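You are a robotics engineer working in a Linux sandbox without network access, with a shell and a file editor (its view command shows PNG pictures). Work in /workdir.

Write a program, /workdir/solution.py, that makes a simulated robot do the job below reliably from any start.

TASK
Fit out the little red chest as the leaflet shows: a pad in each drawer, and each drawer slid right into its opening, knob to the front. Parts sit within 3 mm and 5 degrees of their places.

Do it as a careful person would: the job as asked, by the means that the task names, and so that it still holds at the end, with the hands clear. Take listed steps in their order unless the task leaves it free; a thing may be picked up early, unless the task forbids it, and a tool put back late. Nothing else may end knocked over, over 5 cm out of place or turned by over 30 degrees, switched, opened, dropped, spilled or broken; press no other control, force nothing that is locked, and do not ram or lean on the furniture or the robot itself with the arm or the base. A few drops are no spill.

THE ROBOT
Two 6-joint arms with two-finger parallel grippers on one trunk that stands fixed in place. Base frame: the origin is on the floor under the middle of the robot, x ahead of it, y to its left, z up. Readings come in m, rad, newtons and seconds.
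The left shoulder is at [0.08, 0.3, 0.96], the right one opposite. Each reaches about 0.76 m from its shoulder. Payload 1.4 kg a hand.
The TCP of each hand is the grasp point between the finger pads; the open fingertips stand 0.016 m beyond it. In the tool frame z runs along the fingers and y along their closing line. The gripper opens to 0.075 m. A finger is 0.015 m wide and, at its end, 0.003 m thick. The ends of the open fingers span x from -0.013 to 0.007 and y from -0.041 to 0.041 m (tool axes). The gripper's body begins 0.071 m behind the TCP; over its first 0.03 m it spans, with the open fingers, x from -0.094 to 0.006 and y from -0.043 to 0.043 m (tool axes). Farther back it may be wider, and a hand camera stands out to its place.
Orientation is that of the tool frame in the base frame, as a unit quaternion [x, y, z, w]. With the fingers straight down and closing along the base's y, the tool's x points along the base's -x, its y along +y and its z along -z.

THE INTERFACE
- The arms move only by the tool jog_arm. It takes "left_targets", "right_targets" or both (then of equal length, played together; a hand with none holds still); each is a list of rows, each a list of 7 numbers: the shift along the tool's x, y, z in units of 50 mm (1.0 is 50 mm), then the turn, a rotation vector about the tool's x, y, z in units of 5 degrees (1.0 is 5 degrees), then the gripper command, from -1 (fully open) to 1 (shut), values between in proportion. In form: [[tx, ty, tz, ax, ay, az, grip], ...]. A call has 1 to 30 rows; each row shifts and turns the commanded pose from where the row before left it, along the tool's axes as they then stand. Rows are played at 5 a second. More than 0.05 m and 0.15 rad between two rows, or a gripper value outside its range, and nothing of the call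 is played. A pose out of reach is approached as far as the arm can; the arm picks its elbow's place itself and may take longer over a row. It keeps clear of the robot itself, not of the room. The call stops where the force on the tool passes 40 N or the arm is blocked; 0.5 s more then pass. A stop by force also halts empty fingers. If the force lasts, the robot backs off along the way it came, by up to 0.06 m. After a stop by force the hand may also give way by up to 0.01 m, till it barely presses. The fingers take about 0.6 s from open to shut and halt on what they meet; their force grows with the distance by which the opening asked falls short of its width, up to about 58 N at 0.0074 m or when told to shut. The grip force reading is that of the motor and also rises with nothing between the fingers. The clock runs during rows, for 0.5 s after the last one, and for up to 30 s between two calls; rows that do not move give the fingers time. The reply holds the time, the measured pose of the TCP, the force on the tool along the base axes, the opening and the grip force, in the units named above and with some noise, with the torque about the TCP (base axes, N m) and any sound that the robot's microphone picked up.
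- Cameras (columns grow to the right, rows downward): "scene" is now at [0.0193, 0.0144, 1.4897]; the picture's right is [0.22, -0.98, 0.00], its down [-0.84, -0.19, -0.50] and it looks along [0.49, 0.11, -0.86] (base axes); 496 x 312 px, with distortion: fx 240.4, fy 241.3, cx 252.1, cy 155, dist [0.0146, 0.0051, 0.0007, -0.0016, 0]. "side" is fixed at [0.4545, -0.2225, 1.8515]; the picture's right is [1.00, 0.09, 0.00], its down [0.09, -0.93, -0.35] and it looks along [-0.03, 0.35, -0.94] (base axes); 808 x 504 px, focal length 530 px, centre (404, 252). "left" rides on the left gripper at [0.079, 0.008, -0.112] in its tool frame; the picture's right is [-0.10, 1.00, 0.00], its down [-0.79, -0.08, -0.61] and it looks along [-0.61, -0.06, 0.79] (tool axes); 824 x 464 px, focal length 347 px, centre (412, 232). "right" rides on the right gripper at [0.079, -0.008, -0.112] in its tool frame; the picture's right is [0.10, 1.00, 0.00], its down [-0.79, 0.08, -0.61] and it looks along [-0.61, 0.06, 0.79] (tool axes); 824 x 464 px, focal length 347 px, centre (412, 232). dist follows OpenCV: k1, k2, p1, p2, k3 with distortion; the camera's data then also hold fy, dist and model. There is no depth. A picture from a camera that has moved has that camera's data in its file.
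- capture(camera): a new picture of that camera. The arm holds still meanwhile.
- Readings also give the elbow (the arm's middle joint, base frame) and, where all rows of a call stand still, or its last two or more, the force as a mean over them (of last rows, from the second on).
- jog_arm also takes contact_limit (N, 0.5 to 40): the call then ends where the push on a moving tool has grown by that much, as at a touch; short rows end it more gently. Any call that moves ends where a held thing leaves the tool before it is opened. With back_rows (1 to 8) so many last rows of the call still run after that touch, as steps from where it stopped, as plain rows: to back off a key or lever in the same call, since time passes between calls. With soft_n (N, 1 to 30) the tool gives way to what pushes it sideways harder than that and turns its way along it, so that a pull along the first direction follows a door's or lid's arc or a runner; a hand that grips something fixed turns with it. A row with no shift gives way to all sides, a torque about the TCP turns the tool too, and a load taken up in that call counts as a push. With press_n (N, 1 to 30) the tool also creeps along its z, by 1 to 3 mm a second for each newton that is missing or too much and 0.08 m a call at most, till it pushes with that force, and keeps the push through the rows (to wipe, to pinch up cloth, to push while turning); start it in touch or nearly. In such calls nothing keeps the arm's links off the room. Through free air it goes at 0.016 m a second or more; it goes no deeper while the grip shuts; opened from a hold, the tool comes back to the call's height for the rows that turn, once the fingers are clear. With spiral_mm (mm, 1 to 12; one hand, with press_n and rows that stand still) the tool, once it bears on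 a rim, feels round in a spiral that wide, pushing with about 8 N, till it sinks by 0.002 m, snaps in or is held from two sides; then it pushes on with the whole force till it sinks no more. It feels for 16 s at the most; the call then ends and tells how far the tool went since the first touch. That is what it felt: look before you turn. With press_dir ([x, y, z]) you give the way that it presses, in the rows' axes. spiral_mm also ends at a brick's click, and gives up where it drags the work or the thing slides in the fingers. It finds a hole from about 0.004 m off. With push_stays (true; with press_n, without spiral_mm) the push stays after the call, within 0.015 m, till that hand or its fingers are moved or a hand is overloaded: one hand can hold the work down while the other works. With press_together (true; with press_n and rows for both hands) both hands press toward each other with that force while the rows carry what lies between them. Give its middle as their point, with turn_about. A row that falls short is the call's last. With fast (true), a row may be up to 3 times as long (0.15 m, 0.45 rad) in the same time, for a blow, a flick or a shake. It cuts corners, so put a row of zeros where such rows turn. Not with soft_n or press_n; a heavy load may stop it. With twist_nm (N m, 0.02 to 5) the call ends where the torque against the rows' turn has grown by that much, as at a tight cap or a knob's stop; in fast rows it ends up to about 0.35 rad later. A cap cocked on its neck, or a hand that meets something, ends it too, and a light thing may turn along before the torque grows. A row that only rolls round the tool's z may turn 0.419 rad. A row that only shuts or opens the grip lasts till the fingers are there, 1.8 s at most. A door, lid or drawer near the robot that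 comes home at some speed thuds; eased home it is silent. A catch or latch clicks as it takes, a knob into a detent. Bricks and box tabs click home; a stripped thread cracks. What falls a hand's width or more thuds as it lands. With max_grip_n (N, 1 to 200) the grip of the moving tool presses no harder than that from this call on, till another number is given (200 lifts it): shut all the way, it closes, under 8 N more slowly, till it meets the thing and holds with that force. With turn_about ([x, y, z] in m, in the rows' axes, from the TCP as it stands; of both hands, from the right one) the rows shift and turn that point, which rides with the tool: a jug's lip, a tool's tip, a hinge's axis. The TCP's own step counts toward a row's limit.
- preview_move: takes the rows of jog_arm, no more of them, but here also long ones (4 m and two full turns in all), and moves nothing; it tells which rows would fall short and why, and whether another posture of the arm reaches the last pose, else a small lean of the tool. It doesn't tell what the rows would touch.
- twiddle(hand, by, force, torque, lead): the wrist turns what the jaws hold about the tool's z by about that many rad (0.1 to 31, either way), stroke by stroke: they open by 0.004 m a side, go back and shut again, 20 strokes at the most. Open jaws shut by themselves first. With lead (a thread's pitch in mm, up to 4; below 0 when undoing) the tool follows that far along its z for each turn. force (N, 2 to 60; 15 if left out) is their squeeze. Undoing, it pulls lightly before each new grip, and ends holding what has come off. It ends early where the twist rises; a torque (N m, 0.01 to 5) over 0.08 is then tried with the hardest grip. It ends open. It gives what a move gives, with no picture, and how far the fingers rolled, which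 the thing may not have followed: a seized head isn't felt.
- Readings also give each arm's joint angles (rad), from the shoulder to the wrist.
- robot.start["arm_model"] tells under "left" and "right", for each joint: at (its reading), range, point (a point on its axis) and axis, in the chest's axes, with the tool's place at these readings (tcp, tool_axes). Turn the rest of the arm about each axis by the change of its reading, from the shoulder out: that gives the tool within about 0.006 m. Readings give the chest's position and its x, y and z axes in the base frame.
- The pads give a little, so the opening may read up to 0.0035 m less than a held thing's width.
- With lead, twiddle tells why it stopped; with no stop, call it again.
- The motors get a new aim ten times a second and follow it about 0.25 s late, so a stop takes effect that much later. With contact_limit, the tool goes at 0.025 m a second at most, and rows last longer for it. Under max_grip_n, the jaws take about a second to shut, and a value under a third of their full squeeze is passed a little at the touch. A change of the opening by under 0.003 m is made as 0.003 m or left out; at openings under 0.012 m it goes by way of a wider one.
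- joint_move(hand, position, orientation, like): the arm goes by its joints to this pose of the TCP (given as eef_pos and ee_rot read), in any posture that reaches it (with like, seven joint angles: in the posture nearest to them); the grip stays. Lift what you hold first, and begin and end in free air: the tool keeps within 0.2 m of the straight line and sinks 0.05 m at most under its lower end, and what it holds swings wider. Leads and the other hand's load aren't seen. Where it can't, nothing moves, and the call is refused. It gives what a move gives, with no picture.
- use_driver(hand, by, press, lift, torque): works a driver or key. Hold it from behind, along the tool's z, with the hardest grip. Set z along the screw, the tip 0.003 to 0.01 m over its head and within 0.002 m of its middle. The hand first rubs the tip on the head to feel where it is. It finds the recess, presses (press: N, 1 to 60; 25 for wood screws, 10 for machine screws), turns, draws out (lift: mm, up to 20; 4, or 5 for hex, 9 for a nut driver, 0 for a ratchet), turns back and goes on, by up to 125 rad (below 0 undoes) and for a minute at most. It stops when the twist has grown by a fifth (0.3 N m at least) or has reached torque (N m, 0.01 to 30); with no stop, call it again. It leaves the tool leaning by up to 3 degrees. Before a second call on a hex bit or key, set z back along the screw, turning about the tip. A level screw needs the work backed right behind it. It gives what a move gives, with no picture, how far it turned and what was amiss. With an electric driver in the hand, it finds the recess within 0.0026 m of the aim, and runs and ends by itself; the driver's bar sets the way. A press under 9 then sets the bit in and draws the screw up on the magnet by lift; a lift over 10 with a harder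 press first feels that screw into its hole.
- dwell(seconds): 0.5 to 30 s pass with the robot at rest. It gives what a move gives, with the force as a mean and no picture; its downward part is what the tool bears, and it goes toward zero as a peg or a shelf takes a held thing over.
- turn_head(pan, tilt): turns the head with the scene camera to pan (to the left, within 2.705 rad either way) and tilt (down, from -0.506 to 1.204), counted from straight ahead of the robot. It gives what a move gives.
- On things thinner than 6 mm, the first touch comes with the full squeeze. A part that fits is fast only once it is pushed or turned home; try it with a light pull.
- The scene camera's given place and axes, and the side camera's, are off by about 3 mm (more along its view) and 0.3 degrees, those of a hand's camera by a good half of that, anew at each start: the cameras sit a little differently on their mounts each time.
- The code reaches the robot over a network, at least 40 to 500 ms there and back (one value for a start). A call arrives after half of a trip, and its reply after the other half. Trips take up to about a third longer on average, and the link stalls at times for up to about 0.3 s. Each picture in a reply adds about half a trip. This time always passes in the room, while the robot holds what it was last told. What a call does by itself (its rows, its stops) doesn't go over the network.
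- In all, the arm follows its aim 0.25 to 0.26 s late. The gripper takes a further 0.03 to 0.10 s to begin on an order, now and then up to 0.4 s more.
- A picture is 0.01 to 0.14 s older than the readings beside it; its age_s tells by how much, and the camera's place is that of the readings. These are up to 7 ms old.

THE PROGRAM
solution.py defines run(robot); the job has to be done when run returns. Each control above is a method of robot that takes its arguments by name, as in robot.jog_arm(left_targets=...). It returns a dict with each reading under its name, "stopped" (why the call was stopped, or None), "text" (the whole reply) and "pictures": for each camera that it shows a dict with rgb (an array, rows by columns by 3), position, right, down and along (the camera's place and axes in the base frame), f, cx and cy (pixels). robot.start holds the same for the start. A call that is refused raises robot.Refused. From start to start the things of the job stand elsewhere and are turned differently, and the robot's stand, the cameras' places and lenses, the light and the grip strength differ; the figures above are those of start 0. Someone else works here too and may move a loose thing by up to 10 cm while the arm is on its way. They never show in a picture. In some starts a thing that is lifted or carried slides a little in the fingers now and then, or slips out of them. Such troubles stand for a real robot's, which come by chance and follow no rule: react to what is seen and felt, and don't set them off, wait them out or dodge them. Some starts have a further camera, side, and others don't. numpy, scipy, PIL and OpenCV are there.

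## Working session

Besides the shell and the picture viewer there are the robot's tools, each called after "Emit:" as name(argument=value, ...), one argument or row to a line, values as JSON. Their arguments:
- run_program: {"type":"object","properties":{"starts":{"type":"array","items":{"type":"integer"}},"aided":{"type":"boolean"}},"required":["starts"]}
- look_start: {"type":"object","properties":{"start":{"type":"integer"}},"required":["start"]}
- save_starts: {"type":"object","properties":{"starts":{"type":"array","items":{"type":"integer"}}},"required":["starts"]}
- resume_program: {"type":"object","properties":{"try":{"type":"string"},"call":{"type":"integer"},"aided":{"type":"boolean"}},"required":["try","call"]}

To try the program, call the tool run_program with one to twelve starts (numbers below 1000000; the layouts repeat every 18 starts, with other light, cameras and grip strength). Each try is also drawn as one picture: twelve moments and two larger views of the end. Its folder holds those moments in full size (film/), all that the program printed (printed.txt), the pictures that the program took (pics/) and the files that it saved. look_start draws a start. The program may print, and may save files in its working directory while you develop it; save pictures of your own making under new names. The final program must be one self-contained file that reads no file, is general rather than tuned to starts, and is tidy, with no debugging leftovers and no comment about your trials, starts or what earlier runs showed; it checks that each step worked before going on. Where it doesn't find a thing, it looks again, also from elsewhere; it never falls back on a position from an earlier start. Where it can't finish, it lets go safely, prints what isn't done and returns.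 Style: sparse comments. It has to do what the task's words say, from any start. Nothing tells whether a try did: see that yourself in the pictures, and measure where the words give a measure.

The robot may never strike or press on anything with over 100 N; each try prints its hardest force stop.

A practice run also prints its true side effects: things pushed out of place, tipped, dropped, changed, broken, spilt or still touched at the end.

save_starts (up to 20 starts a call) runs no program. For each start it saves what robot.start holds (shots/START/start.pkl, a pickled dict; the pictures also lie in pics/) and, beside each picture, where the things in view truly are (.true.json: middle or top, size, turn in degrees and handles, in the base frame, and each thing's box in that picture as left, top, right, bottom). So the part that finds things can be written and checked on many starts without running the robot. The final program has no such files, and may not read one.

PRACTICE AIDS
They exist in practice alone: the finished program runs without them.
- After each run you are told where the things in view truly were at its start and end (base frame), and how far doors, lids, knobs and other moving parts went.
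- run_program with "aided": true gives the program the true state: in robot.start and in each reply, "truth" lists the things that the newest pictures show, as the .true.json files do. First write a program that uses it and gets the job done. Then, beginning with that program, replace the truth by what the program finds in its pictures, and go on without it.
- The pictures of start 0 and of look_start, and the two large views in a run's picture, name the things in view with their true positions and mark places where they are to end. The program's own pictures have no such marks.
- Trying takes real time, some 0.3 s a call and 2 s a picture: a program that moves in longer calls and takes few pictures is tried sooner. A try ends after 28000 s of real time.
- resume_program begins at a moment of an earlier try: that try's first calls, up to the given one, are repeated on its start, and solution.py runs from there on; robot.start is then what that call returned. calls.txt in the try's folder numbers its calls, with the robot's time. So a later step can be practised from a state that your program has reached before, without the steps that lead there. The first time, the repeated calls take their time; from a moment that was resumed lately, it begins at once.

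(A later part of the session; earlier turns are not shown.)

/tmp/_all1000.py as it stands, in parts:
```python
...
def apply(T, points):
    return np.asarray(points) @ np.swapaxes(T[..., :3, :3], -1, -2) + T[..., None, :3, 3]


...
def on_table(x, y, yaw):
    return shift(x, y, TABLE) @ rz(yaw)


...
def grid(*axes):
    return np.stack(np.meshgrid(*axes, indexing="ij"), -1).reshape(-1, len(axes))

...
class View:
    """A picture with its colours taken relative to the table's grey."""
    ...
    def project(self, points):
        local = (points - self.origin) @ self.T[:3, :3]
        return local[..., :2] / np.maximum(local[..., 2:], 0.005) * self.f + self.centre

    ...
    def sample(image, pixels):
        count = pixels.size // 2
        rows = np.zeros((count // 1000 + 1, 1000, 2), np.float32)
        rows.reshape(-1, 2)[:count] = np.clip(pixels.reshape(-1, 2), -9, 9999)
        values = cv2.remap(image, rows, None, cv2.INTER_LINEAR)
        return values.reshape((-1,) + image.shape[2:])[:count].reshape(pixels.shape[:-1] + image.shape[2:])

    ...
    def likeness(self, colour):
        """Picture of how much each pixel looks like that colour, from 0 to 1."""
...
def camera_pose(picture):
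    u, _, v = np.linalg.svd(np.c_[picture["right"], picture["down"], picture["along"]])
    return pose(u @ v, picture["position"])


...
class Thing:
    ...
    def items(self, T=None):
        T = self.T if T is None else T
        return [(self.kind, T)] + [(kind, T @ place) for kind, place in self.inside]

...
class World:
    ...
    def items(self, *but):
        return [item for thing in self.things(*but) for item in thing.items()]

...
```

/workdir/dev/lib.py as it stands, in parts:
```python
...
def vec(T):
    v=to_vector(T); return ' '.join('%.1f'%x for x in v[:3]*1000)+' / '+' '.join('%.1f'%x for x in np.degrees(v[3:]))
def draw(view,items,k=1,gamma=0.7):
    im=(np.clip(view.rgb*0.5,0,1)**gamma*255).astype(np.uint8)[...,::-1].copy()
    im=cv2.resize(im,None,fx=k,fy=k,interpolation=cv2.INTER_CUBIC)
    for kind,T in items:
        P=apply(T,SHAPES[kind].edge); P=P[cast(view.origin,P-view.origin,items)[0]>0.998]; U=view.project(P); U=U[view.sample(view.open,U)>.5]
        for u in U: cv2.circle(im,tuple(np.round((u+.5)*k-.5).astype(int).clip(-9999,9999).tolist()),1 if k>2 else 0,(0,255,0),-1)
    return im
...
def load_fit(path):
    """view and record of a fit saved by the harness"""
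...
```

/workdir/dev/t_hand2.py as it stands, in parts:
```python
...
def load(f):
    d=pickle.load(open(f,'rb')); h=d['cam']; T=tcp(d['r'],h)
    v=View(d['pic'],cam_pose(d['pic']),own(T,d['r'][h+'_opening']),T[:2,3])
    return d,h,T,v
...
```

```bash
cd /workdir; cat src/c_view.py
```

```text
# ---------------------------------------------------------------- pictures

# One finger, with y counted outward from its inner face, and the gripper's body (tool frame).
FINGER = np.array([[3, 0, 16], [-9, 0, 16], [3, 2, 16], [-9, 2, 16], [-23, 0, 1], [-54, 0, -43],
                   [-60, 0, -67], [3, 25, -50], [3, 26, -67], [4, 0, -67], [-50, 25, -60]]) / 1000
BODY = grid((-0.094, 0.004), (-0.045, 0.045), (-0.0605, -0.1))
BEAM = grid((-0.05, 0.157), (-0.412, 0.412), (0.8, 0.89))


class View:
    """A picture with its colours taken relative to the table's grey."""

    def __init__(self, picture, camera, solids, spot, grey=np.full(3, 140.0)):
        self.move(camera)
        self.f = np.array([picture["f"], picture.get("fy", picture["f"])])
        self.centre = np.array([picture["cx"], picture["cy"]]) - 0.5
        rgb = np.asarray(picture["rgb"])[..., :3].astype(np.float32)
        if picture.get("dist") is not None:
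            K = np.array([[self.f[0], 0, self.centre[0]], [0, self.f[1], self.centre[1]], [0, 0, 1]])
            rgb = cv2.undistort(rgb, K, np.asarray(picture["dist"], float))
        self.size = rgb.shape[:2]
        self.open = self.beside(solids, 2)
        self.grey = self.table_grey(rgb, spot, np.log(grey * np.sqrt(140 / grey.mean())))
        self.rgb = rgb / self.grey
        self.maps = {}

    def move(self, camera):
        self.T, self.origin = camera, camera[:3, 3]

    def beside(self, solids, margin=0):
        """Mask of the pixels that none of these convex solids covers."""
        hidden = np.zeros(self.size, np.uint8)
        for points in solids:
            outline = np.round(np.clip(self.project(points), -9999, 9999)).astype(np.int32)
            cv2.fillConvexPoly(hidden, cv2.convexHull(outline), 1)
        return 1 - cv2.dilate(hidden, np.ones((2 * margin + 1,) * 2, np.uint8)).astype(np.float32)

    def project(self, points):
        local = (points - self.origin) @ self.T[:3, :3]
        return local[..., :2] / np.maximum(local[..., 2:], 0.005) * self.f + self.centre

    def rays(self, pixels):
        xy = (pixels - self.centre) / self.f
        return np.concatenate([xy, np.ones_like(xy[..., :1])], -1) @ self.T[:3, :3].T

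    @staticmethod
    def sample(image, pixels):
        count = pixels.size // 2
        rows = np.zeros((count // 1000 + 1, 1000, 2), np.float32)
        rows.reshape(-1, 2)[:count] = np.clip(pixels.reshape(-1, 2), -9, 9999)
        values = cv2.remap(image, rows, None, cv2.INTER_LINEAR)
        return values.reshape((-1,) + image.shape[2:])[:count].reshape(pixels.shape[:-1] + image.shape[2:])

    def table_grey(self, rgb, spot, usual):
        steps = np.linspace(-0.16, 0.16, 40)
        pixels = self.project(grid(steps + spot[0], steps + spot[1], [TABLE]))
        logs = np.log(self.sample(rgb, pixels)[self.sample(self.open, pixels) > 0.99] + 1)
        middle = usual
        for width in (0.13, 0.1, 0.08, 0.08):
            off = logs - middle
            light = off.sum(1) / 3
            weight = np.exp(-(light / 0.35) ** 2 - ((off - light[:, None]) ** 2).sum(1) / width ** 2)
            middle = (weight @ logs + 15 * usual) / (weight.sum() + 15)
        return np.exp(middle).astype(np.float32)

    def likeness(self, colour):
        """Picture of how much each pixel looks like that colour, from 0 to 1."""
        if not self.maps:
            rgb = cv2.GaussianBlur(self.rgb, (0, 0), 0.6)
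            light = rgb.mean(2)
            tint = (rgb - light[..., None]) / (light[..., None] + 0.15)
            self.maps["base"] = light, tint, np.linalg.norm(tint, axis=2)
        if colour not in self.maps:
            light, tint, strength = self.maps["base"]

            def ramp(value, zero, one):
                return np.clip((value - zero) / (one - zero), 0, 1)

            if colour == "table":
                like = ramp(light, 0.35, 0.55) * ramp(light, 1.45, 1.2) * ramp(strength, 0.075, 0.04)
            elif colour == "black":
                like = ramp(light, 0.62, 0.42) * ramp(strength, 0.25, 0.12)
            elif colour == "lining":
                like = ramp(light, 1.0, 1.3) * ramp(strength, 0.16, 0.07)
            else:
                hue = np.mean(COLOURS[colour], 0).astype(np.float32)
                hue -= hue.mean()
                along = tint @ (hue / np.linalg.norm(hue))
                pure = along - 1.3 * np.sqrt(np.maximum(strength ** 2 - along ** 2, 0))
                if colour == "cream":
                    like = ramp(pure, 0.02, 0.07) * ramp(along, 0.36, 0.26) * ramp(light, 0.5, 1.0)
                else:
                    full = {"red": 0.3, "gold": 0.4, "yellow": 0.19, "purple": 0.08}.get(colour, 0.14)
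                    like = ramp(pure, 0.15 * full, full)
            self.maps[colour] = like.astype(np.float32)
        return self.maps[colour]


def tones(rgb):
    light = rgb.mean(-1, keepdims=True) + 0.15
    return np.log(light[..., 0]), (rgb + 0.15 - light) / light


def edge_matches(view, items, reach):
    """Samples of the first item's edges, with the shifts (px) at which the picture shows such an edge."""
    shape, T = SHAPES[items[0][0]], items[0][1]
    points = apply(T, shape.edge)
    pixels = view.project(points)
    along = view.project(points + 0.001 * shape.edge_along @ T[:3, :3].T) - pixels
    along /= np.linalg.norm(along, axis=1, keepdims=True) + 1e-9
    normal = along[:, ::-1] * (1, -1)
    beside = pixels[:, None] + np.array([[-1.5], [-0.3], [0.3], [1.5]]) * normal[:, None]
    drawn = cast(view.origin, view.rays(beside).reshape(-1, 3), items)[1].reshape(-1, 4, 3)
    keep = (view.sample(view.open, beside).min(1) > 0.99) & (abs(drawn[:, 1] - drawn[:, 2]).max(1) > 0.06)
    keep &= (abs(drawn[:, 0] - drawn[:, 3]).max(1) > 0.06)
    keep &= cast(view.origin, points - view.origin, items)[0] > 0.998
    points, pixels, normal, along, drawn = (a[keep] for a in (points, pixels, normal, along, drawn))

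    steps = np.arange(-reach - 2.25, reach + 2.5, 0.5)
    line = pixels[:, None] + steps[:, None] * normal[:, None]
    shown = sum(view.sample(view.rgb, line + t * along[:, None]) for t in (-2, -1, 0, 1, 2)) / 5
    slope = np.linalg.norm(shown[:, 3:] + shown[:, 2:-1] - shown[:, 1:-2] - shown[:, :-3], axis=2)
    before, peak, after = slope[:, 1:-3], slope[:, 2:-2], slope[:, 3:-1]
    light, tint = tones(shown)
    wanted_light, wanted_tint = tones(drawn[:, [0, 3]])
    slack = 0.025 + 0.38 * np.linalg.norm(wanted_tint, axis=2).max(1, keepdims=True) + 0.06 * np.exp(-light)
    misfit = 0.0
    for i, part in enumerate((slice(0, -7), slice(7, None))):
        misfit += ((tint[:, part] - wanted_tint[:, i, None]) ** 2).sum(2) / slack[:, part] ** 2
        misfit += (light[:, part] - wanted_light[:, i, None]) ** 2 / 1.45 ** 2
    tone, wanted = (np.dstack([a, 10 * b]) for a, b in ((light, tint), (wanted_light, wanted_tint)))
    wanted = np.diff(wanted, axis=1)
    size = np.linalg.norm(wanted, axis=2) + 1e-9
    step = np.maximum(((tone[:, 7:] - tone[:, :-7]) * wanted).sum(2) / size, 1e-9)
    sharpness = peak / np.exp(light[:, 3:-4]) + 1e-9
    strength = 1 / (1 + misfit ** 2) / (1 + ((0.18 + 0.12 * size) / step) ** 2) / (1 + (0.135 / sharpness) ** 2)
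    strength *= (peak > before) & (peak >= after) & (view.sample(view.open, line)[:, 3:-4] > 0.99)
    shifts = steps[3:-4] + 0.25 + 0.25 * (after - before) / np.maximum(2 * peak - before - after, 1e-9)
    best = np.argsort(-strength, axis=1)[:, :2 + reach // 5]
    return points, normal, np.take_along_axis(shifts, best, 1), np.take_along_axis(strength, best, 1)


ROUGH = (0.008, 0.008, 0.006, 0.04, 0.04, 0.08)
NEAR = (0.003, 0.003, 0.003, 0.025, 0.025, 0.03)
LEVEL = (0.006, 0.006, 0.001, 0.005, 0.005, 0.08)
TILTED = (0.008, 0.008, 0.008, 0.15, 0.15, 0.1)
GRIPPED = (0.0008, 0.001, 0.001, 0.02, 0.008, 0.008)
SLIPPED = (0.0015, 0.006, 0.006, 0.12, 0.015, 0.015)
DRAWN = (0.0008, 0.008, 0.0008, 0.008, 0.003, 0.008)
GUESSES = np.random.default_rng(0).normal(size=(2500, 6)) * np.linspace(0, 1.2, 2500)[:, None]
SCANS = np.vstack([np.kron(np.linspace(-2.7, 2.7, 37)[:, None], np.eye(6)), 0.4 * GUESSES[::5]])


def fit(view, thing, start, others, spread):
    """Pose at which the thing's edges lie on the picture's, the share of them that do, and its scatter.

    spread tells how far off the start may be, along and about the thing's own axes.
    """
    T, middle = start, shift(z=SHAPES[thing.kind].height / 2)
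    stiffness = np.diag(1 / np.square(spread))
    scale = view.f[0] / np.linalg.norm(start[:3, 3] - view.origin)
    wide = int(np.clip(2.5 * scale * max(spread[:3]), 6, 45))
    for reach, guesses, widths in ((wide, GUESSES, (3, 2.2, 1.6, 1.2)), (wide, SCANS, (2.5, 1.8, 1.2)),
                                   (8, 0.3 * GUESSES[::5], (2, 1.4, 1.0)), (3, GUESSES[:1], (1.0, 0.7, 0.6))):
        points, normal, shifts, strength = edge_matches(view, thing.items(T) + others, reach)
        if len(points) < 15:
            return T, 0.0, np.array(spread)
        frame = T @ middle
        axes, pixels = frame[:3, :3].T, view.project(points)
        moves = list(axes) + [np.cross(a, points - frame[:3, 3]) for a in axes]
        J = np.stack([((view.project(points + 1e-4 * m) - pixels) * normal).sum(1) for m in moves], 1) / 1e-4
        drift = to_vector(inv(start @ middle) @ frame)

        def votes(changes, width, part=slice(None)):
            misses = (shifts[part] - (changes @ J[part].T)[..., None]).astype(np.float32) / width
            return strength[part] * np.exp(-0.5 * np.minimum(misses ** 2, 50))

        changes = guesses * spread
        changes = changes[np.argsort(-votes(changes, 3.5, slice(0, None, 3)).max(2).sum(1))[:16]]
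        for width in np.repeat(widths, 2):
            vote = votes(changes, width)
            total = vote.sum(2)
            target = (vote * shifts).sum(2) / (total + 1e-9)
            weight = total / (total + 0.3) / (0.8 + width) ** 2
            certainty = (J.T * weight[:, None]) @ J + stiffness
            changes = np.linalg.solve(certainty, ((weight * target) @ J - stiffness @ drift)[..., None])[..., 0]
        best = np.argmax(vote.max(2).sum(1) - 0.5 * (((changes + drift) / spread) ** 2).sum(1))
        T = frame @ from_vector(changes[best]) @ inv(middle)
    support = np.mean(total[best] / (total[best] + 0.1))
    return T, support, np.sqrt(np.diag(np.linalg.inv(certainty[best])))


def refit(view, thing, start, others, narrow, wide):
    """A fit close to the start, unless one farther off is clearly better."""
    close = fit(view, thing, start, others, narrow)
    far = fit(view, thing, close[0], others, wide)
    return far if far[1] > max(close[1] + 0.07, 0.4) else close


# ---------------------------------------------------------------- searching a picture

LEAFLET_LEAN = 0.44
LEAFLET_SIZE = (0.42, 0.293)


def box_probes(half, low, high):
    """Points on a box's sides, and just outside its outline, each with the way it must face."""
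    sides, outside = [], []
    for axis, s in itertools.product((0, 1), (-1, 1)):
        normal = s * np.eye(3)[axis]
        for t in np.linspace(-0.8, 0.8, 5):
            foot = normal * half[axis] + t * half[1 - axis] * np.eye(3)[1 - axis]
            sides += [np.r_[foot + UP * (low + (high - low) * h), normal] for h in (0.25, 0.75)]
            outside += [np.r_[foot + 0.006 * normal, normal],
                        np.r_[foot + 0.006 * normal + UP * high, -normal]]
    return np.array(sides), np.array(outside)


def upward(points):
    return np.hstack([points, np.tile(UP, (len(points), 1))])


def probes(kind):
    """Groups of (colour, weight, points) that tell whether a thing stands at a place."""
    if kind == "leaflet":
        def board(u, v):
            return upward(apply(rx(np.pi / 2 - LEAFLET_LEAN), grid(u, v, [0.0])))
        red = np.vstack([board(np.linspace(0.09, 0.17, 4), np.linspace(0.04, 0.085, 3)),
                         board(np.linspace(-0.185, -0.135, 3), np.linspace(0.155, 0.195, 3))])
        white = np.vstack([board(np.linspace(-0.2, 0.2, 12), [0.008]), board([-0.11, 0.06, 0.2], [0.04, 0.08]),
                           board(np.linspace(0.08, 0.2, 4), [0.27])])
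        return [("red", 0.5, red), ("red", -0.5, white), ("lining", 0.5, white),
                ("lining", -0.5, upward(grid(np.linspace(-0.2, 0.2, 12), [-0.012], [0.0])))]
    shape = SHAPES[kind]
    (w, d), h = shape.half, shape.height
    sides, outside = box_probes(shape.half, 0.016 * (kind == "chest"), h)
    top = upward(grid(np.linspace(-w, w, 4) * 0.8, np.linspace(-d, d, 6) * 0.85, [h]))
    if kind in DRAWERS:
        rim = upward(np.vstack([grid((0.0015 - w, w - 0.0015), np.linspace(-d, d, 8) * 0.9, [h]),
                                grid(np.linspace(-w, w, 5) * 0.9, (0.0015 - d, d - 0.0015), [h])]))
        inner = top * (0.7, 0.8, 1, 1, 1, 1)
        return [(kind, 1.0, np.vstack([rim, sides])), (kind, -0.6, inner), (kind, -0.5, outside),
                ("table", 0.15, outside), ("lining", 0.2, inner)]
    colour = "red" if kind == "chest" else kind
    return [(colour, 0.75, np.vstack([top, sides])), (colour, -0.6, outside), ("table", 0.35, outside)]


PROBES = {kind: probes(kind) for kind in ("chest", "leaflet", *DRAWERS, *PADS)}


def rate(view, kind, places, visible, perch=pose()):
    """How well the picture shows the thing at each place (x, y, yaw), lifted and tilted by perch."""
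    c, s = np.cos(places[:, 2:]), np.sin(places[:, 2:])
    total = np.zeros(len(places))
    for colour, weight, probe in PROBES[kind]:
        (x, y, z), (nx, ny, nz) = apply(perch, probe[:, :3]).T, perch[:3, :3] @ probe[:, 3:].T
        points = np.stack([c * x - s * y + places[:, :1], s * x + c * y + places[:, 1:2], z + TABLE + 0 * c], -1)
        sight = view.origin - points
        facing = (c * nx - s * ny) * sight[..., 0] + (s * nx + c * ny) * sight[..., 1] + nz * sight[..., 2]
        facing = np.clip(3 * facing / np.linalg.norm(sight, axis=-1), 0, 1)
        pixels = view.project(points)
        seen = facing * view.sample(visible, pixels)
        count = np.maximum(seen.sum(1), (0.55 if weight > 0 else 0.2) * facing.sum(1) + 1e-6)
        total += weight * (seen * view.sample(view.likeness(colour), pixels)).sum(1) / count
    return total


def search(view, kind, spots, visible, count, perch=pose()):
    """The best places for the thing among the spots (x, y), as (score, pose), best first."""
    shown = view.likeness(PROBES[kind][0][0]) * visible
    if kind == "leaflet":
        yaws = np.arange(0, 2 * np.pi, 0.15)
    else:
        top = grid(*[np.linspace(-0.6, 0.6, 7) * SHAPES[kind].half.max()] * 2, [SHAPES[kind].height + perch[2, 3]])
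        around = np.c_[spots, np.full(len(spots), TABLE)][:, None] + top
        spots = spots[view.sample(shown, view.project(around)).mean(1) > (0.04 if kind in DRAWERS else 0.2)]
        yaws = np.arange(0, np.pi, np.pi / 10)
    if not len(spots):
        return []
    places = np.array([(x, y, yaw) for x, y in spots for yaw in yaws])
    scores = np.concatenate([rate(view, kind, part, visible, perch)
                             for part in np.array_split(places, len(places) // 2000 + 1)])
    found = []
    steps = grid(*[(-1, 0, 1)] * 3) * (1, 1, 4 if kind == "leaflet" else 20)
    while len(found) < count and scores.max() > 0.25:
        best = places[scores.argmax()]
        scores[(np.linalg.norm(places[:, :2] - best[:2], axis=1) < 0.03)
               & (abs(np.sin(places[:, 2] - best[2])) < 0.7)] = 0
        for size in (0.005, 0.005, 0.003, 0.002, 0.001):
            rated = rate(view, kind, best + size * steps, visible, perch)
            best = best + size * steps[rated.argmax()]
        found.append((rated.max(), on_table(*best) @ perch))
    return sorted(found, key=lambda f: -f[0])


def knob_lead(view, drawer, others):
    """How much more the picture speaks for the knob at the drawer's front than at its back."""
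    def evidence(T):
        points = apply(T, grid((-0.003, 0, 0.003), (-0.0585, -0.0555), (0.0195,)))
        pixels = view.project(points)
        seen = cast(view.origin, points - view.origin, drawer.items(T) + others)[0] > 0.97
        return np.mean(seen * view.sample(view.open, pixels) * (view.sample(view.likeness("gold"), pixels) - 0.2))

    return evidence(drawer.T) - evidence(turned(drawer.T))


def lodgings():
    """Poses of a pad in a drawer's frame: seated, then caught on the rim at an end or a side."""
    found = [shift(z=0.003)]
    for quarter in range(4):
        wall, half = ((0.042, 0.0415), (0.025, 0.0245))[quarter % 2]
        tilt, over = grid(np.linspace(0, 0.8, 9), np.linspace(0.002, half, 6)).T
        over, tilt = (a[(2 * half - over) * np.sin(tilt) < 0.03] for a in (over, tilt))
        turn = rz(quarter * np.pi / 2)
        found += list(turn @ shift(0, wall, 0.03) @ rx(tilt) @ shift(y=over - half) @ inv(turn))
    return np.array(found)


LODGINGS = lodgings()
SEATED = LODGINGS[0]


def lodging(view, drawer, kind):
    """How a pad of that kind lies in the drawer, by its outline in the picture; None if there is none."""
    spots = grid(np.arange(-0.06, 0.06, 0.002), np.arange(-0.09, 0.09, 0.002), [0.03])
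    rays = apply(drawer.T, spots) - view.origin
    pixels = view.project(rays + view.origin)
    seen = view.sample(view.open, pixels)
    walls = cast(view.origin, rays, [(drawer.kind, drawer.T)])[0]
    covered = [(abs(spots[:, :2]) < (0.0245, 0.0415)).all(1)]
    covered += [cast(view.origin, rays, [(kind, T)])[0] < walls for T in drawer.T @ LODGINGS[1:]]
    scores = np.array(covered) @ (seen * (view.sample(view.likeness(kind), pixels) - 0.45)) / (covered[0] @ seen + 1)
    note('    lodging %.2f' % scores[0], scores[1:].argmax() + 1, '%.2f' % scores[1:].max(), 'seen %.2f' % (covered[0] @ seen / covered[0].sum()))
    scores[0] += 0.06
    return LODGINGS[scores.argmax()] if scores.max() > 0.0 else None


def locate(view, thing, spots, visible, others, spread):
    """The thing's pose, if the picture shows it at one of the spots."""
    best, found = 0.85, None
    for score, start in search(view, thing.kind, spots, visible, 5):
        T, support, _ = fit(view, thing, start if thing.last is None else facing(start, thing.last), others, spread)
        if score + support > best:
            best, found = score + support, T
    return found


def locate_fallen(view, thing, visible, others):
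    """The pose of a part round its last place, where it may lie on another thing or lean against it."""
    (w, d), spots = SHAPES[thing.kind].half, thing.last[:2, 3] + grid(*[np.linspace(-0.096, 0.096, 17)] * 2)
    perches = [shift(z=height) for height in (0, 0.027, 0.091)]
    perches += [shift(z=d * np.sin(abs(tilt))) @ rx(tilt) for tilt in (-0.75, -0.5, -0.25, 0.25, 0.5, 0.75)]
    perches += [shift(z=w * np.sin(abs(tilt))) @ ry(tilt) for tilt in (-1.1, -0.7, 0.7, 1.1)]
    starts = [T for perch in perches for _, T in search(view, thing.kind, spots, visible, 1, perch)]
    fits = [fit(view, thing, facing(T, thing.last), others, TILTED if askew(T) else ROUGH) for T in starts]
    T, support, _ = max(fits, key=lambda f: f[1] - 0.06 * askew(f[0]), default=(None, 0, None))
    return T if support > 0.45 else None
```

```bash
cd /workdir/runs/024_start7; n=$(grep -n "400 fill" log.txt | cut -d: -f1); sed -n "$n,+22p" log.txt | cut -c1-200; ls v04*; cat ../../dev/sheet2.py
```

```text
 400 fill right pink (361,-181,-133)
    measure 402 pink [0.65 0.65 0.23] (361,-181,-133) > (360,-183,-133) | drawer(359,-184,-133 z15)
      fit 402 ('cream', 0.0318) 0.47 moved 0.3 0.1 0.0 / -0.1 -0.0 -0.2
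      fit 402 ('cream', 0.0318) 0.51 moved 0.1 -3.1 -2.2 / -1.0 -0.2 0.2
      fit 402 ('cream', 0.0318) 0.51 moved 0.3 -8.5 0.3 / -12.4 -0.1 0.1
      fit 402 ('cream', 0.0318) 0.51 moved 0.3 2.8 -3.6 / 10.2 -0.2 0.1
      fit 402 ('cream', 0.0318) 0.51 moved 0.3 -13.3 3.8 / -23.8 -0.1 0.1
      fit 402 ('cream', 0.0318) 0.51 moved 0.3 8.9 -3.8 / 21.5 -0.2 0.1
      in-hand error [-0.9 -0.1  1. ] tilt est 11 true 11
      fit 404 ('cream', 0.0318) 0.46 moved 0.0 0.0 -0.0 / 0.1 -0.0 -0.1
      fit 404 ('cream', 0.0318) 0.50 moved -0.2 -3.2 -2.3 / -1.0 -0.2 0.7
      fit 404 ('cream', 0.0318) 0.51 moved -0.1 -8.7 0.2 / -12.3 -0.2 0.6
      fit 404 ('cream', 0.0318) 0.50 moved -0.2 2.7 -3.7 / 10.4 -0.2 0.6
      fit 404 ('cream', 0.0318) 0.48 moved 0.3 -13.6 3.7 / -23.6 -0.1 0.1
      fit 404 ('cream', 0.0318) 0.49 moved -0.2 8.7 -3.9 / 21.7 -0.3 0.6
      in-hand error [-0.7  0.3  0.7] tilt est 12 true 12
      fit 411 pink 0.62 moved 0.0 0.0 -0.0 / 0.0 -0.0 -0.0
    measure 411 pink [0.62 0.63 0.32 0.62 0.62] (360,-183,-133) > (365,-187,-133) | drawer(364,-190,-133 z15) ring(365,-191,47 z14)
    lodging -0.15 106 -0.15 seen 1.00
   !! fill the pink drawer's pad isn't seated
    survey 416 cream None > (212,36,-86) | 
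 416 pick left cream (621,282,93) g10
      fit 419 cream 0.53 moved 0.0 0.0 0.0 / 0.0 -0.0 0.0
v0400_sqcream.jpg
v0402_pink.jpg
v0402_sqcream.jpg
v0404_sqcream.jpg
v0411_pink.jpg
v0419_cream.jpg
v0425_sqcream.jpg
v0434_pink.jpg
v0434_sqcream.jpg
v0440_sqcream.jpg
v0448_pink.jpg
v0459_pink.jpg
import sys,glob,cv2,numpy as np
# sheet2.py cols scale crop(x0,y0,x1,y1 or -) files...
cols=int(sys.argv[1]); k=float(sys.argv[2]); crop=None if sys.argv[3]=='-' else list(map(int,sys.argv[3].split(',')))
ims=[]
for f in sys.argv[4:]:
    im=cv2.imread(f)
    if crop: im=im[crop[1]:crop[3],crop[0]:crop[2]]
    im=cv2.resize(im,None,fx=k,fy=k,interpolation=cv2.INTER_AREA if k<1 else cv2.INTER_CUBIC)
    if im.shape!=(ims or [im])[0].shape: im=cv2.resize(im,ims[0].shape[1::-1])
    cv2.putText(im,f.split('/')[-1][:-4],(3,14),0,0.45,(0,255,255),1); ims.append(im)
while len(ims)%cols: ims.append(ims[0]*0)
cv2.imwrite('/workdir/dev/a.png',np.vstack([np.hstack(ims[i:i+cols]) for i in range(0,len(ims),cols)]))
```

```bash
cd /workdir/runs/024_start7; python3 ../../dev/sheet2.py 2 0.7 - v0402_sqcream.jpg v0411_pink.jpg v0448_pink.jpg v0459_pink.jpg
```

```text
(no output)
```

View /workdir/dev/a.png

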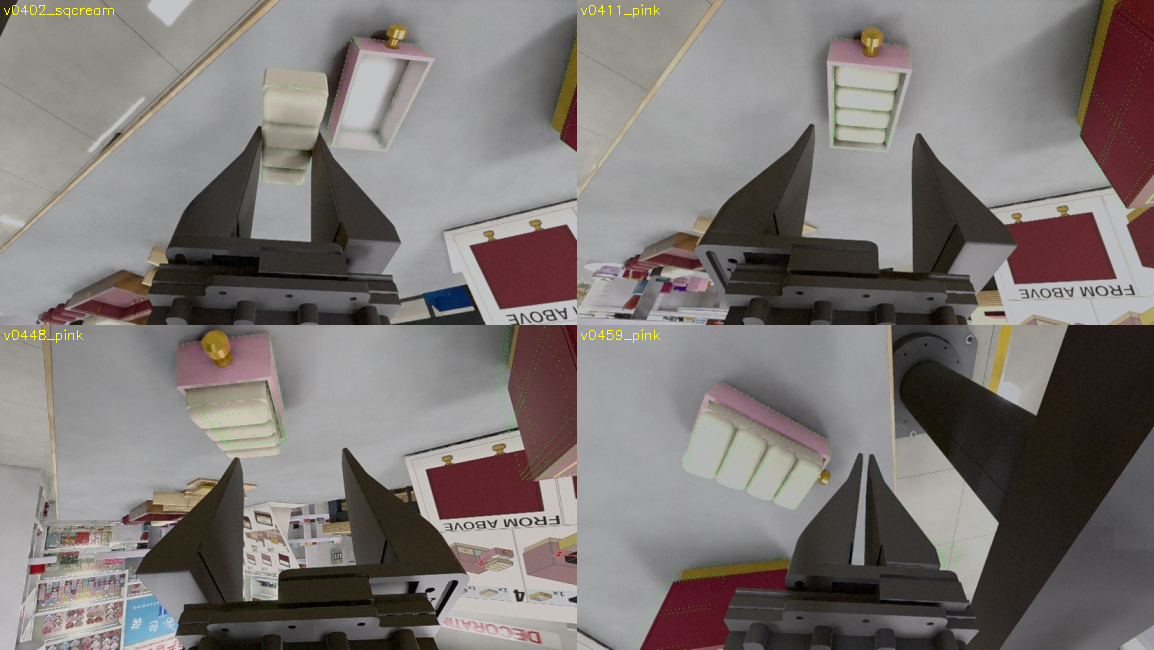

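```bash
cd /workdir/dev; cat > t_cream.py <<'E'
from lib import *
import collections
def tint(c):
    l=c.mean(-1,keepdims=True); t=(c-l)/(l+0.15)
    return np.r_[l, t@np.array([1,0,-1])/2**.5, t@np.array([-1,2,-1])/6**.5]
for run in sorted(glob.glob('/workdir/runs/02[24]_*')):
    rows=collections.defaultdict(list)
    for f in sorted(glob.glob(run+'/f*_cream.pkl')+glob.glob(run+'/f*_pink.pkl')+glob.glob(run+'/f*_purple.pkl')):
        d=pickle.load(open(f,'rb'))
        if d['spread']!=ROUGH or d['result'][1]<0.5: continue
        key=(d['arm'],'pad' if d['kind']=='cream' else 'in' if d['inside'] else 'empty')
        if len(rows[key])>=3: continue
        v,d=load_fit(f); T=d['result'][0]
        P=apply(T,grid(np.linspace(-.015,.015,5),np.linspace(-.035,.035,12),[0.02 if key[1]=='pad' else 0.028]))
        U=v.project(P); c=v.sample(v.rgb,U)[v.sample(v.open,U)>.99]
        if len(c)>20: rows[key].append(tint(np.median(c,0)))
    print(run[-12:],' | '.join('%s %s %s'%(k[0][0],k[1],' '.join('%.2f'%x for x in np.mean(r,0))) for k,r in sorted(rows.items(),key=lambda x:x[0][::-1]) if r))
E
python3 t_cream.py
```

```text
s/022_start0 l empty 1.49 0.01 -0.01 | r empty 1.13 0.04 -0.02 | l in 1.29 0.13 0.01 | r in 1.16 0.11 0.02 | l pad 1.29 0.13 0.02
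/022_start10 l empty 1.59 0.02 -0.01 | r empty 1.23 0.03 -0.01 | l in 1.48 0.12 0.02 | r in 1.34 0.11 0.02 | l pad 1.24 0.10 0.02 | r pad 1.21 0.12 0.02
/022_start11 l empty 1.04 -0.01 -0.02 | r empty 1.26 0.01 -0.02 | l in 1.30 0.09 0.02 | r in 1.28 0.09 0.03 | l pad 1.35 0.08 0.02
/022_start12 
/022_start13 l empty 1.00 -0.00 -0.02 | r empty 1.23 0.01 -0.02 | l in 1.31 0.12 0.02 | r in 1.36 0.11 0.02
s/022_start2 l empty 0.93 0.06 -0.02 | r empty 1.10 0.04 -0.01 | r pad 1.17 0.11 0.02
s/022_start3 l empty 1.39 0.01 -0.02 | r empty 1.45 0.03 -0.02 | l in 1.35 0.11 0.02 | r in 1.50 0.12 0.02 | r pad 1.27 0.12 0.02
s/022_start4 
s/022_start5 l empty 1.27 0.01 -0.03 | r empty 1.19 0.03 -0.02 | l in 1.24 0.11 0.02 | r in 1.37 0.11 0.02 | l pad 1.45 0.11 0.02 | r pad 0.84 0.13 0.02
s/022_start6 l empty 1.11 -0.01 -0.02 | r empty 1.07 0.05 -0.03 | l in 1.22 0.12 0.02 | r in 1.38 0.12 0.02
s/022_start8 l empty 1.60 0.01 -0.01 | r empty 1.26 0.02 -0.01 | l in 1.36 0.11 0.02 | r in 1.21 0.11 0.02 | l pad 1.14 0.11 0.02 | r pad 1.26 0.12 0.02
s/022_start9 l empty 1.02 -0.02 -0.03 | r empty 1.07 0.02 -0.02 | l in 1.33 0.12 0.02 | r in 1.27 0.11 0.02 | l pad 1.61 0.12 0.02 | r pad 1.27 0.13 0.02
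s/024_start0 l empty 1.47 0.01 -0.02
s/024_start1 l empty 1.26 -0.00 -0.02 | r empty 0.86 0.02 -0.01 | l in 1.33 0.10 0.02 | r in 1.34 0.11 0.02 | r pad 1.36 0.11 0.02
/024_start10 l empty 1.53 0.01 -0.01 | r empty 1.24 0.03 -0.02 | l in 1.45 0.12 0.02 | r in 1.41 0.10 0.02 | l pad 1.30 0.10 0.02 | r pad 1.29 0.12 0.02
/024_start12 l empty 1.19 0.01 -0.01 | r empty 1.31 0.04 -0.02 | l in 1.12 0.12 0.02 | r in 1.08 0.13 0.02 | l pad 1.40 0.12 0.02 | r pad 1.17 0.13 0.02
/024_start14 l empty 1.21 0.01 -0.02 | r empty 1.14 0.02 -0.02 | l in 1.42 0.11 0.02 | r in 1.43 0.10 0.02 | l pad 1.45 0.11 0.02 | r pad 1.28 0.10 0.02
/024_start15 l empty 1.23 -0.02 -0.02 | r empty 1.17 0.04 -0.02 | l in 1.36 0.11 0.02 | r in 1.41 0.12 0.02 | l pad 1.12 0.11 0.02 | r pad 1.39 0.12 0.02
/024_start16 l empty 1.55 0.01 -0.02 | r empty 1.44 0.02 -0.02 | l in 1.36 0.12 0.02 | r in 1.43 0.12 0.02 | l pad 1.18 0.12 0.02 | r pad 1.31 0.13 0.02
s/024_start2 l empty 1.30 0.02 -0.01 | r empty 1.13 0.04 -0.02 | l in 1.37 0.10 0.02 | r in 1.30 0.10 0.02 | l pad 1.31 0.07 0.02
s/024_start3 l empty 1.42 0.01 -0.02 | r empty 1.49 0.02 -0.02 | l in 1.41 0.11 0.02 | r in 1.40 0.12 0.02 | l pad 1.30 0.10 0.02 | r pad 1.22 0.12 0.02
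s/024_start4 l empty 1.46 0.02 -0.01 | r empty 1.49 0.02 -0.02 | l in 1.39 0.11 0.02 | r in 1.57 0.11 0.02 | l pad 1.31 0.11 0.02 | r pad 1.32 0.11 0.02
s/024_start5 l pad 1.27 0.11 0.02
s/024_start7 l empty 1.38 0.11 0.02 | r empty 1.25 0.02 -0.02 | r in 1.21 0.05 0.03 | r pad 1.24 0.09 0.03
```

```bash
cd /workdir/dev; cat > t_c2.py <<'E'
from lib import *
def tint(c):
    l=c.mean(-1,keepdims=True); t=(c-l)/(l+0.15)
    return np.r_[l, t@np.array([1,0,-1])/2**.5, t@np.array([-1,2,-1])/6**.5]
for f in ['f0402_pink','f0411_pink','f0459_pink']:
    v,d=load_fit('/workdir/runs/024_start7/'+f+'.pkl'); T=d['result'][0]; print(f,'grey',v.grey)
    for name,P in dict(pad=grid(np.linspace(-.015,.015,5),np.linspace(-.035,.035,12),[0.028]),left=grid([-.06,-.05],np.linspace(-.035,.035,12),[0.]),right=grid([.06,.05],np.linspace(-.035,.035,12),[0.]),far=grid([.0,.01],np.linspace(.08,.12,12),[0.])).items():
        U=v.project(apply(T,P)); c=np.median(v.sample(v.rgb,U),0); print('  ',name,c*v.grey,np.round(tint(c),3).tolist())
E
python3 t_c2.py; cp /workdir/runs/024_start7/v0411_pink.jpg /tmp/x.jpg
```

```text
f0402_pink grey [186.2  183.81 178.42]
   pad [238.29 225.5  221.25] [1.249, 0.02, -0.019]
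   left [183.63 182.1  178.21] [0.992, -0.008, -0.001]
   right [215.94 201.05 174.24] [1.077, 0.106, 0.017]
   far [46.15 40.08 35.74] [0.222, 0.09, -0.013]
f0411_pink grey [195.24 193.7  189.62]
   pad [253.87 253.46 229.53] [1.273, 0.045, 0.031]
   left [199.16 199.4  194.84] [1.026, -0.004, 0.004]
   right [188.38 186.77 184.05] [0.967, -0.004, -0.003]
   far [199.52 198.14 193.19] [1.021, 0.002, 0.002]
f0459_pink grey [203.88 201.52 194.05]
   pad [253.72 250.99 221.67] [1.211, 0.053, 0.031]
   left [253.88 253.6  236.22] [1.24, 0.014, 0.016]
   right [167.41 165.78 162.08] [0.826, -0.01, -0.005]
   far [208.38 207.46 203.08] [1.033, -0.015, -0.003]
```

```bash
cd /workdir/runs/024_start12; n=$(grep -n "fill .* purple" log.txt | head -1 | cut -d: -f1); sed -n "$n,+60p" log.txt | grep -v "^      fit" | cut -c1-200 | head -32; ls v0[45]*purple* v0[45]*cream*| tr '\n' ' '
```

```text
 487 fill left purple (594,207,-160)
    measure 490 purple [0.8  0.8  0.81] (594,207,-160) > (596,214,-159) | drawer(602,217,-160 z15)
      in-hand error [-1.  -1.2  1.6] tilt est 15 true 15
      in-hand error [ -0.3  -8.1 -14.7] tilt est 17 true 12
      play 495 4 free lag [ -1.   1. -19.] at [594. 223. 818.] q3 1.57
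      play 496 4 free lag [ -2.   2. -24.] at [594. 223. 817.] q3 1.57
      play 497 4 free lag [ -3.   3. -27.] at [594. 223. 818.] q3 1.57
      play 498 4 free lag [ -3.   2. -29.] at [594. 224. 817.] q3 1.57
      play 499 4 free lag [ -4.   1. -32.] at [595. 223. 817.] q3 1.57
    measure 507 purple [0.64 0.64 0.03 0.64 0.64] (596,214,-159) > (595,213,-159) | ring(601,218,-159 z26 t19) drawer(601,218,-159 z15)
    lodging 0.33 28 0.64 seen 1.00
   !! fill the purple drawer's pad isn't seated
 511 tamp left purple
    measure 515 purple [0.77 0.77 0.38] (595,213,-159) > (596,212,-159) | ring(601,218,-159 z26 t19) drawer(601,218,-159 z15)
    lodging 0.39 19 0.43 seen 1.00
 520 pick left purple (596,212,-159) g0
    measure 524 purple [0.69 0.69 0.36] (596,212,-159) > (595,213,-159) | ring(601,218,-159 z26 t19) drawer(601,218,-159 z15)
    lodging 0.32 19 0.48 seen 1.00
   !! pick the purple drawer's pad isn't seated
 529 tamp left purple
    measure 533 purple [0.81 0.81 0.35] (595,213,-159) > (596,213,-159) | ring(601,218,-159 z26 t19) drawer(601,218,-159 z15)
    lodging 0.41 19 0.45 seen 1.00
    survey 538 purple (596,213,-159) > (594,213,-158) | ring(601,218,-159 z26 t19) drawer(601,218,-159 z15)
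 538 pick left purple (594,213,-158) g0
    measure 541 purple [0.7  0.7  0.34] (594,213,-158) > (594,213,-159) | ring(601,218,-159 z26 t19) drawer(601,218,-159 z15)
    lodging 0.31 19 0.47 seen 1.00
   !! pick the purple drawer's pad isn't seated
 545 tamp left purple
    measure 553 purple [0.77 0.77 0.19] (594,213,-159) > (595,212,-159) | ring(601,218,-159 z26 t19) drawer(601,218,-159 z15)
    lodging 0.40 19 0.42 seen 1.00
 559 pick left purple (595,212,-159) g0
    measure 563 purple [0.7  0.7  0.34] (595,212,-159) > (595,213,-159) | ring(601,218,-159 z26 t19) drawer(601,218,-159 z15)
v0419_cream.jpg v0433_cream.jpg v0453_cream.jpg v0477_cream.jpg v0487_sqcream.jpg v0490_purple.jpg v0490_sqcream.jpg v0492_sqcream.jpg v0507_purple.jpg v0515_purple.jpg v0524_purple.jpg v0533_purple.jpg v0541_purple.jpg v0553_purple.jpg v0563_purple.jpg v0576_purple.jpg v0586_purple.jpg v0599_purple.jpg 
```

```bash
cd /workdir/runs/024_start12; n=$(grep -n "fill .* purple" log.txt | head -1 | cut -d: -f1); sed -n "$n,+22p" log.txt | grep "^      fit" | cut -c1-200; python3 ../../dev/sheet2.py 2 1.4 212,0,612,260 v0492_sqcream.jpg v0507_purple.jpg v0515_purple.jpg v0524_purple.jpg
```

```text
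      fit 490 ('cream', 0.032) 0.42 moved 0.4 -0.9 0.6 / -1.7 0.0 0.2
      fit 490 ('cream', 0.032) 0.45 moved 0.3 -1.3 -0.1 / -0.8 -0.0 0.3
      fit 490 ('cream', 0.032) 0.42 moved 0.7 -4.6 3.9 / -13.3 -0.0 0.7
      fit 490 ('cream', 0.032) 0.47 moved 0.6 2.3 -1.7 / 8.9 -0.0 0.4
      fit 490 ('cream', 0.032) 0.37 moved 1.3 7.1 -5.4 / 10.5 0.0 0.2
      fit 490 ('cream', 0.032) 0.45 moved 0.6 7.2 -3.2 / 20.3 0.0 0.4
      fit 492 ('cream', 0.032) 0.39 moved -0.1 0.4 0.9 / 0.2 -0.0 0.0
      fit 492 ('cream', 0.032) 0.39 moved -0.1 1.4 0.4 / 0.3 0.0 0.0
      fit 492 ('cream', 0.032) 0.57 moved -0.1 -1.7 -0.4 / -5.6 -0.0 0.1
      fit 492 ('cream', 0.032) 0.38 moved -0.2 6.2 -0.1 / 11.8 0.0 0.0
      fit 492 ('cream', 0.032) 0.71 moved 0.3 1.7 -11.4 / 4.9 -0.1 0.0
      fit 492 ('cream', 0.032) 0.30 moved 0.6 -3.4 1.0 / 1.0 0.0 0.1
      fit 507 purple 0.64 moved 0.0 0.0 -0.0 / 0.0 -0.0 -0.0
```

View /workdir/dev/a.png

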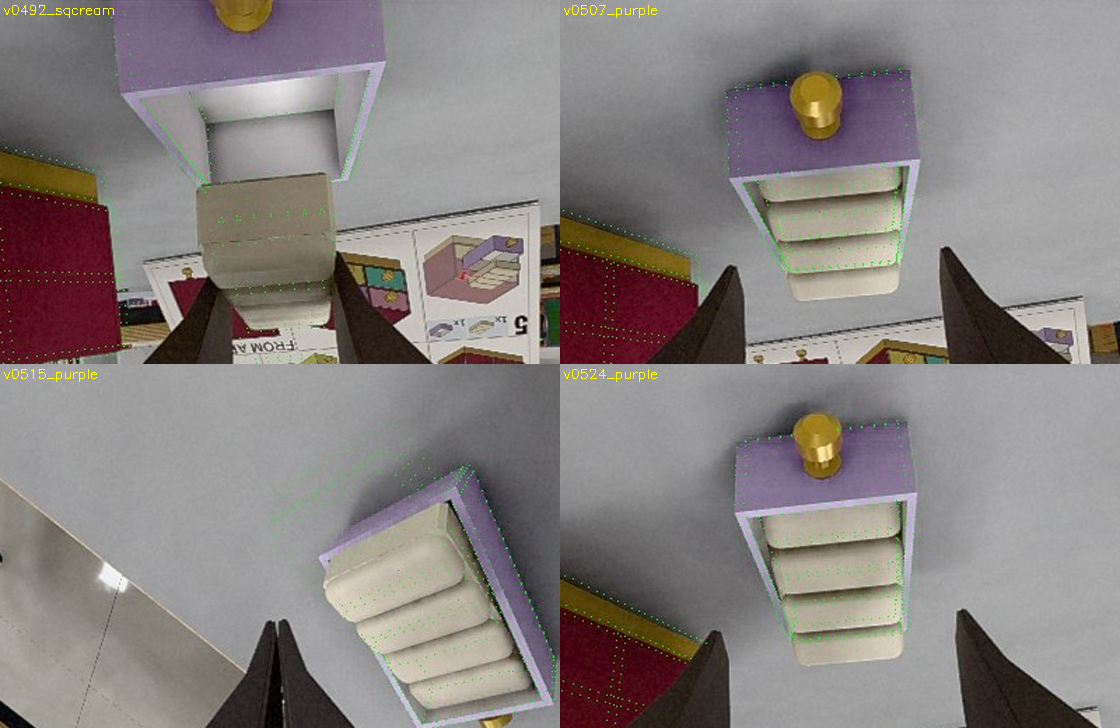

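```bash
cd /workdir/runs; for s in 3 1 10 15; do echo "== $s"; grep -vE "^      fit|in-hand" 024_start$s/log.txt | grep -B4 -A1 '!!' | cut -c1-230; done
```

```text
== 3
    measure 115 teal [0.84 0.84 0.22] (255,-226,-141) > (254,-223,-139) | drawer(251,-220,-140 z15) brooch(251,-219,-140 z14)
    lodging 0.45 19 0.44 seen 1.00
  SHORT 119 ["right hand out of reach, approached as far as the arm can: row 4 (row 4: the arm would meet the robot's body; short by 0.005 m and 0.0 rad)"]
      play 119 6 free lag [ -2.   1. -20.] at [ 257. -229.  781.] q3 2.50
   !! pick the right arm was stopped: it fell short
 125 pick right teal (254,-223,-139) g10
    measure 129 teal [0.84 0.84 0.23] (254,-223,-139) > (254,-223,-139) | drawer(251,-220,-140 z15) brooch(251,-219,-140 z14)
    lodging 0.46 19 0.45 seen 1.00
  SHORT 132 ["right hand out of reach, approached as far as the arm can: row 4 (row 4: the arm would meet the robot's body; short by 0.006 m and 0.0 rad)"]
      play 132 6 free lag [ -3.  -1. -20.] at [ 258. -227.  781.] q3 2.50
   !! pick the right arm was stopped: it fell short
 138 pick right teal (254,-223,-139) g10
    measure 142 teal [0.83 0.83 0.25] (254,-223,-139) > (255,-223,-139) | drawer(251,-220,-140 z15) brooch(251,-219,-140 z14)
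    lodging 0.45 19 0.45 seen 1.00
  SHORT 145 ["right hand out of reach, approached as far as the arm can: row 4 (row 4: the arm would meet the robot's body; short by 0.008 m and 0.0 rad)"]
      play 145 6 free lag [ -3.   1. -21.] at [ 258. -229.  782.] q3 2.51
   !! pick the right arm was stopped: it fell short
 151 pick right teal (255,-223,-139) g6
== 1
 404 pick right pink (334,-49,-59) g3
    measure 407 pink [0.82 0.82 0.77] (334,-49,-59) > (333,-49,-59) | drawer(330,-52,-59 z15) ring(331,-51,-59 z14)
    lodging 0.25 106 0.26 seen 1.00
      play 409 6 free lag [ -2.  -6. -25.] at [329. -49. 784.] q3 2.09
   !! pick the fingers met something at the pink part
    survey 413 pink (333,-49,-59) > (334,-57,-55) | drawer(333,-59,-56 z15) ring(333,-59,-56 z14)
 413 pick right pink (334,-57,-55) g3
    measure 416 pink [0.82 0.82 0.31] (334,-57,-55) > (336,-56,-55) | drawer(333,-59,-56 z15) ring(333,-59,-56 z14)
    lodging 0.34 106 0.35 seen 1.00
   !! pick the fingers met something at the pink part
 423 pick right pink (336,-56,-55) g4
== 10
    measure 225 teal [0.83 0.83 0.33] (307,-425,-55) > (306,-425,-55) | drawer(315,-423,-54 z15) brooch(315,-423,-54 z14)
    lodging 0.46 106 0.41 seen 1.00
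 232 slide right cell 0 side 1 (484,-68,12)
    measure 234 chest [0.7  0.29 0.7  0.7 ] (484,-68,12) > (484,-71,12) | chest(489,-73,12 z45)
   !! slide out of the right arm's reach
 236 set_down 
== 15
    measure 328 purple [0.84 0.84 0.35] (385,263,-4) > (385,266,-4) | ring(391,264,-5 z14) drawer(390,264,176 z15)
    lodging 0.32 106 0.31 seen 1.00
 332 pick left purple (385,266,-4) g0
    measure 335 purple [0.85 0.85 0.36] (385,266,-4) > (385,267,-4) | ring(391,264,-5 z14) drawer(390,264,176 z15)
   !! pick the purple drawer's knob is at its other end
 339 pick left purple (385,267,176) g0
```

```bash
cd /workdir/dev; cat > t_x.py <<'E'
from lib import *
for n in (407,416):
    d=pickle.load(open(f'/workdir/runs/024_start1/f{n:04d}_pink.pkl','rb')); tool_=d['T']@inv(d['mount']); T=d['result'][0]
    print(n,'look pose in grasp frame',vec(inv(T@GRASPS['pink'][3])@tool_),' fit vs start',vec(inv(d['start'])@T), 'T',vec(T))
E
python3 t_x.py; cd ../runs/024_start1; sed -n '404,424p' calls.txt | tr '\n' ';'; python3 ../../dev/sheet2.py 2 0.7 - v0407_pink.jpg v0416_pink.jpg; grep -A14 "^ 413 pick" log.txt | cut -c1-160
```

```text
407 look pose in grasp frame -14.9 -0.3 -38.8 / 0.0 -0.1 0.4  fit vs start 0.6 1.3 -0.5 / 0.2 0.3 -0.1 T 332.4 -49.4 739.5 / 0.3 0.1 -58.7
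416 look pose in grasp frame -5.5 1.9 -94.3 / -0.2 -0.1 -1.1  fit vs start 0.8 4.0 0.4 / 0.5 0.3 -1.1 T 337.4 -54.9 740.4 / 0.6 0.1 -55.6
404 808.4 s capture;405 811.2 s jog_arm;406 817.7 s jog_arm;407 817.9 s capture;408 821.4 s jog_arm;409 823.4 s jog_arm;410 829.9 s jog_arm;411 830.8 s joint_move;412 832.0 s turn_head;413 832.2 s capture;414 835.4 s jog_arm;415 842.0 s jog_arm;416 842.3 s capture;417 845.7 s jog_arm;418 847.6 s jog_arm;419 851.2 s jog_arm;420 857.6 s jog_arm;421 858.6 s joint_move;422 859.8 s turn_head;423 860.0 s capture;424 862.6 s jog_arm; 413 pick right pink (334,-57,-55) g3
    measure 416 pink [0.82 0.82 0.31] (334,-57,-55) > (336,-56,-55) | drawer(333,-59,-56 z15) ring(333,-59,-56 z14)
    lodging 0.34 106 0.35 seen 1.00
   !! pick the fingers met something at the pink part
 423 pick right pink (336,-56,-55) g4
    measure 426 pink [0.83 0.83 0.43] (336,-56,-55) > (335,-56,-56) | drawer(333,-59,-56 z15) ring(333,-59,-56 z14)
    lodging 0.27 106 0.27 seen 1.00
      fit 432 pink 0.79 moved 1.3 3.1 1.3 / 0.7 -0.1 -0.5
      fit 432 pink 0.80 moved 0.1 0.3 -0.0 / 0.1 -0.1 -0.1
 432 put right (349,-155,-138)
      fit 434 pink 0.73 moved 0.1 0.2 -0.1 / -0.1 -0.1 -0.1
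      fit 434 pink 0.73 moved 0.0 0.0 0.0 / 0.0 -0.1 -0.0
    survey 442 pink (349,-154,-138) > (353,-149,-139) | drawer(351,-151,-138 z15) ring(351,-151,-138 z14)
 442 pick left pink (353,-149,-139) g0
    measure 447 pink [0.8  0.8  0.32] (353,-149,-139) > (355,-147,-138) | drawer(351,-151,-138 z15) ring(351,-151,-138 z14)
```

View /workdir/dev/a.png

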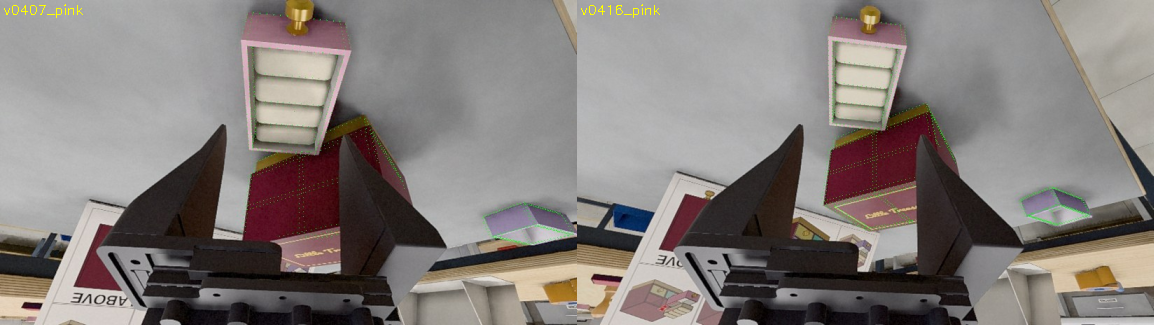

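```bash
cd /workdir/dev; ls ../runs/024_start7/pics/*scene.png | awk -F/ '{print $NF}' | tr '\n' ' ' | tail -c 500; cat > t_x.py <<'E'
from lib import *
import json
fs=sorted(glob.glob('/workdir/runs/024_start7/pics/*scene.png'))
f=fs[-5]; j=json.load(open(f[:-3]+'json')); pic=dict(j,rgb=cv2.imread(f)[...,::-1]); 
print({k:v for k,v in j.items() if k in('f','fx','cx','cy','dist')})
pic.setdefault('f',j.get('fx'))
v=View(pic,camera_pose(pic),[BEAM],(0.45,0))
im=draw(v,[('cream',on_table(.212,.036,np.radians(-86))),('cream',on_table(.211,-.011,np.radians(-95)))],2)
like=cv2.resize((v.likeness('cream')*v.open*255).astype(np.uint8),None,fx=1,fy=1)
cv2.imwrite('a.png',np.hstack([im,np.vstack([cv2.cvtColor(like,cv2.COLOR_GRAY2BGR),cv2.imread(f)])]))
E
python3 t_x.py
```

```text
scene.png 085_scene.png 098_scene.png 114_scene.png 129_scene.png 146_scene.png 161_scene.png 184_scene.png 204_scene.png 269_scene.png 292_scene.png 321_scene.png 346_scene.png 385_scene.png 408_scene.png 432_scene.png 459_scene.png 498_scene.png 509_scene.png 511_scene.png 513_scene.png 515_scene.png 517_scene.png 519_scene.png 521_scene.png 523_scene.png 525_scene.png 527_scene.png 529_scene.png 531_scene.png 533_scene.png 535_scene.png 537_scene.png 539_scene.png 541_scene.png 543_scene.png {'f': 218.4, 'cx': 252.1, 'cy': 155.0, 'dist': [0.0146, 0.0051, 0.0007, -0.0016, 0]}
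```

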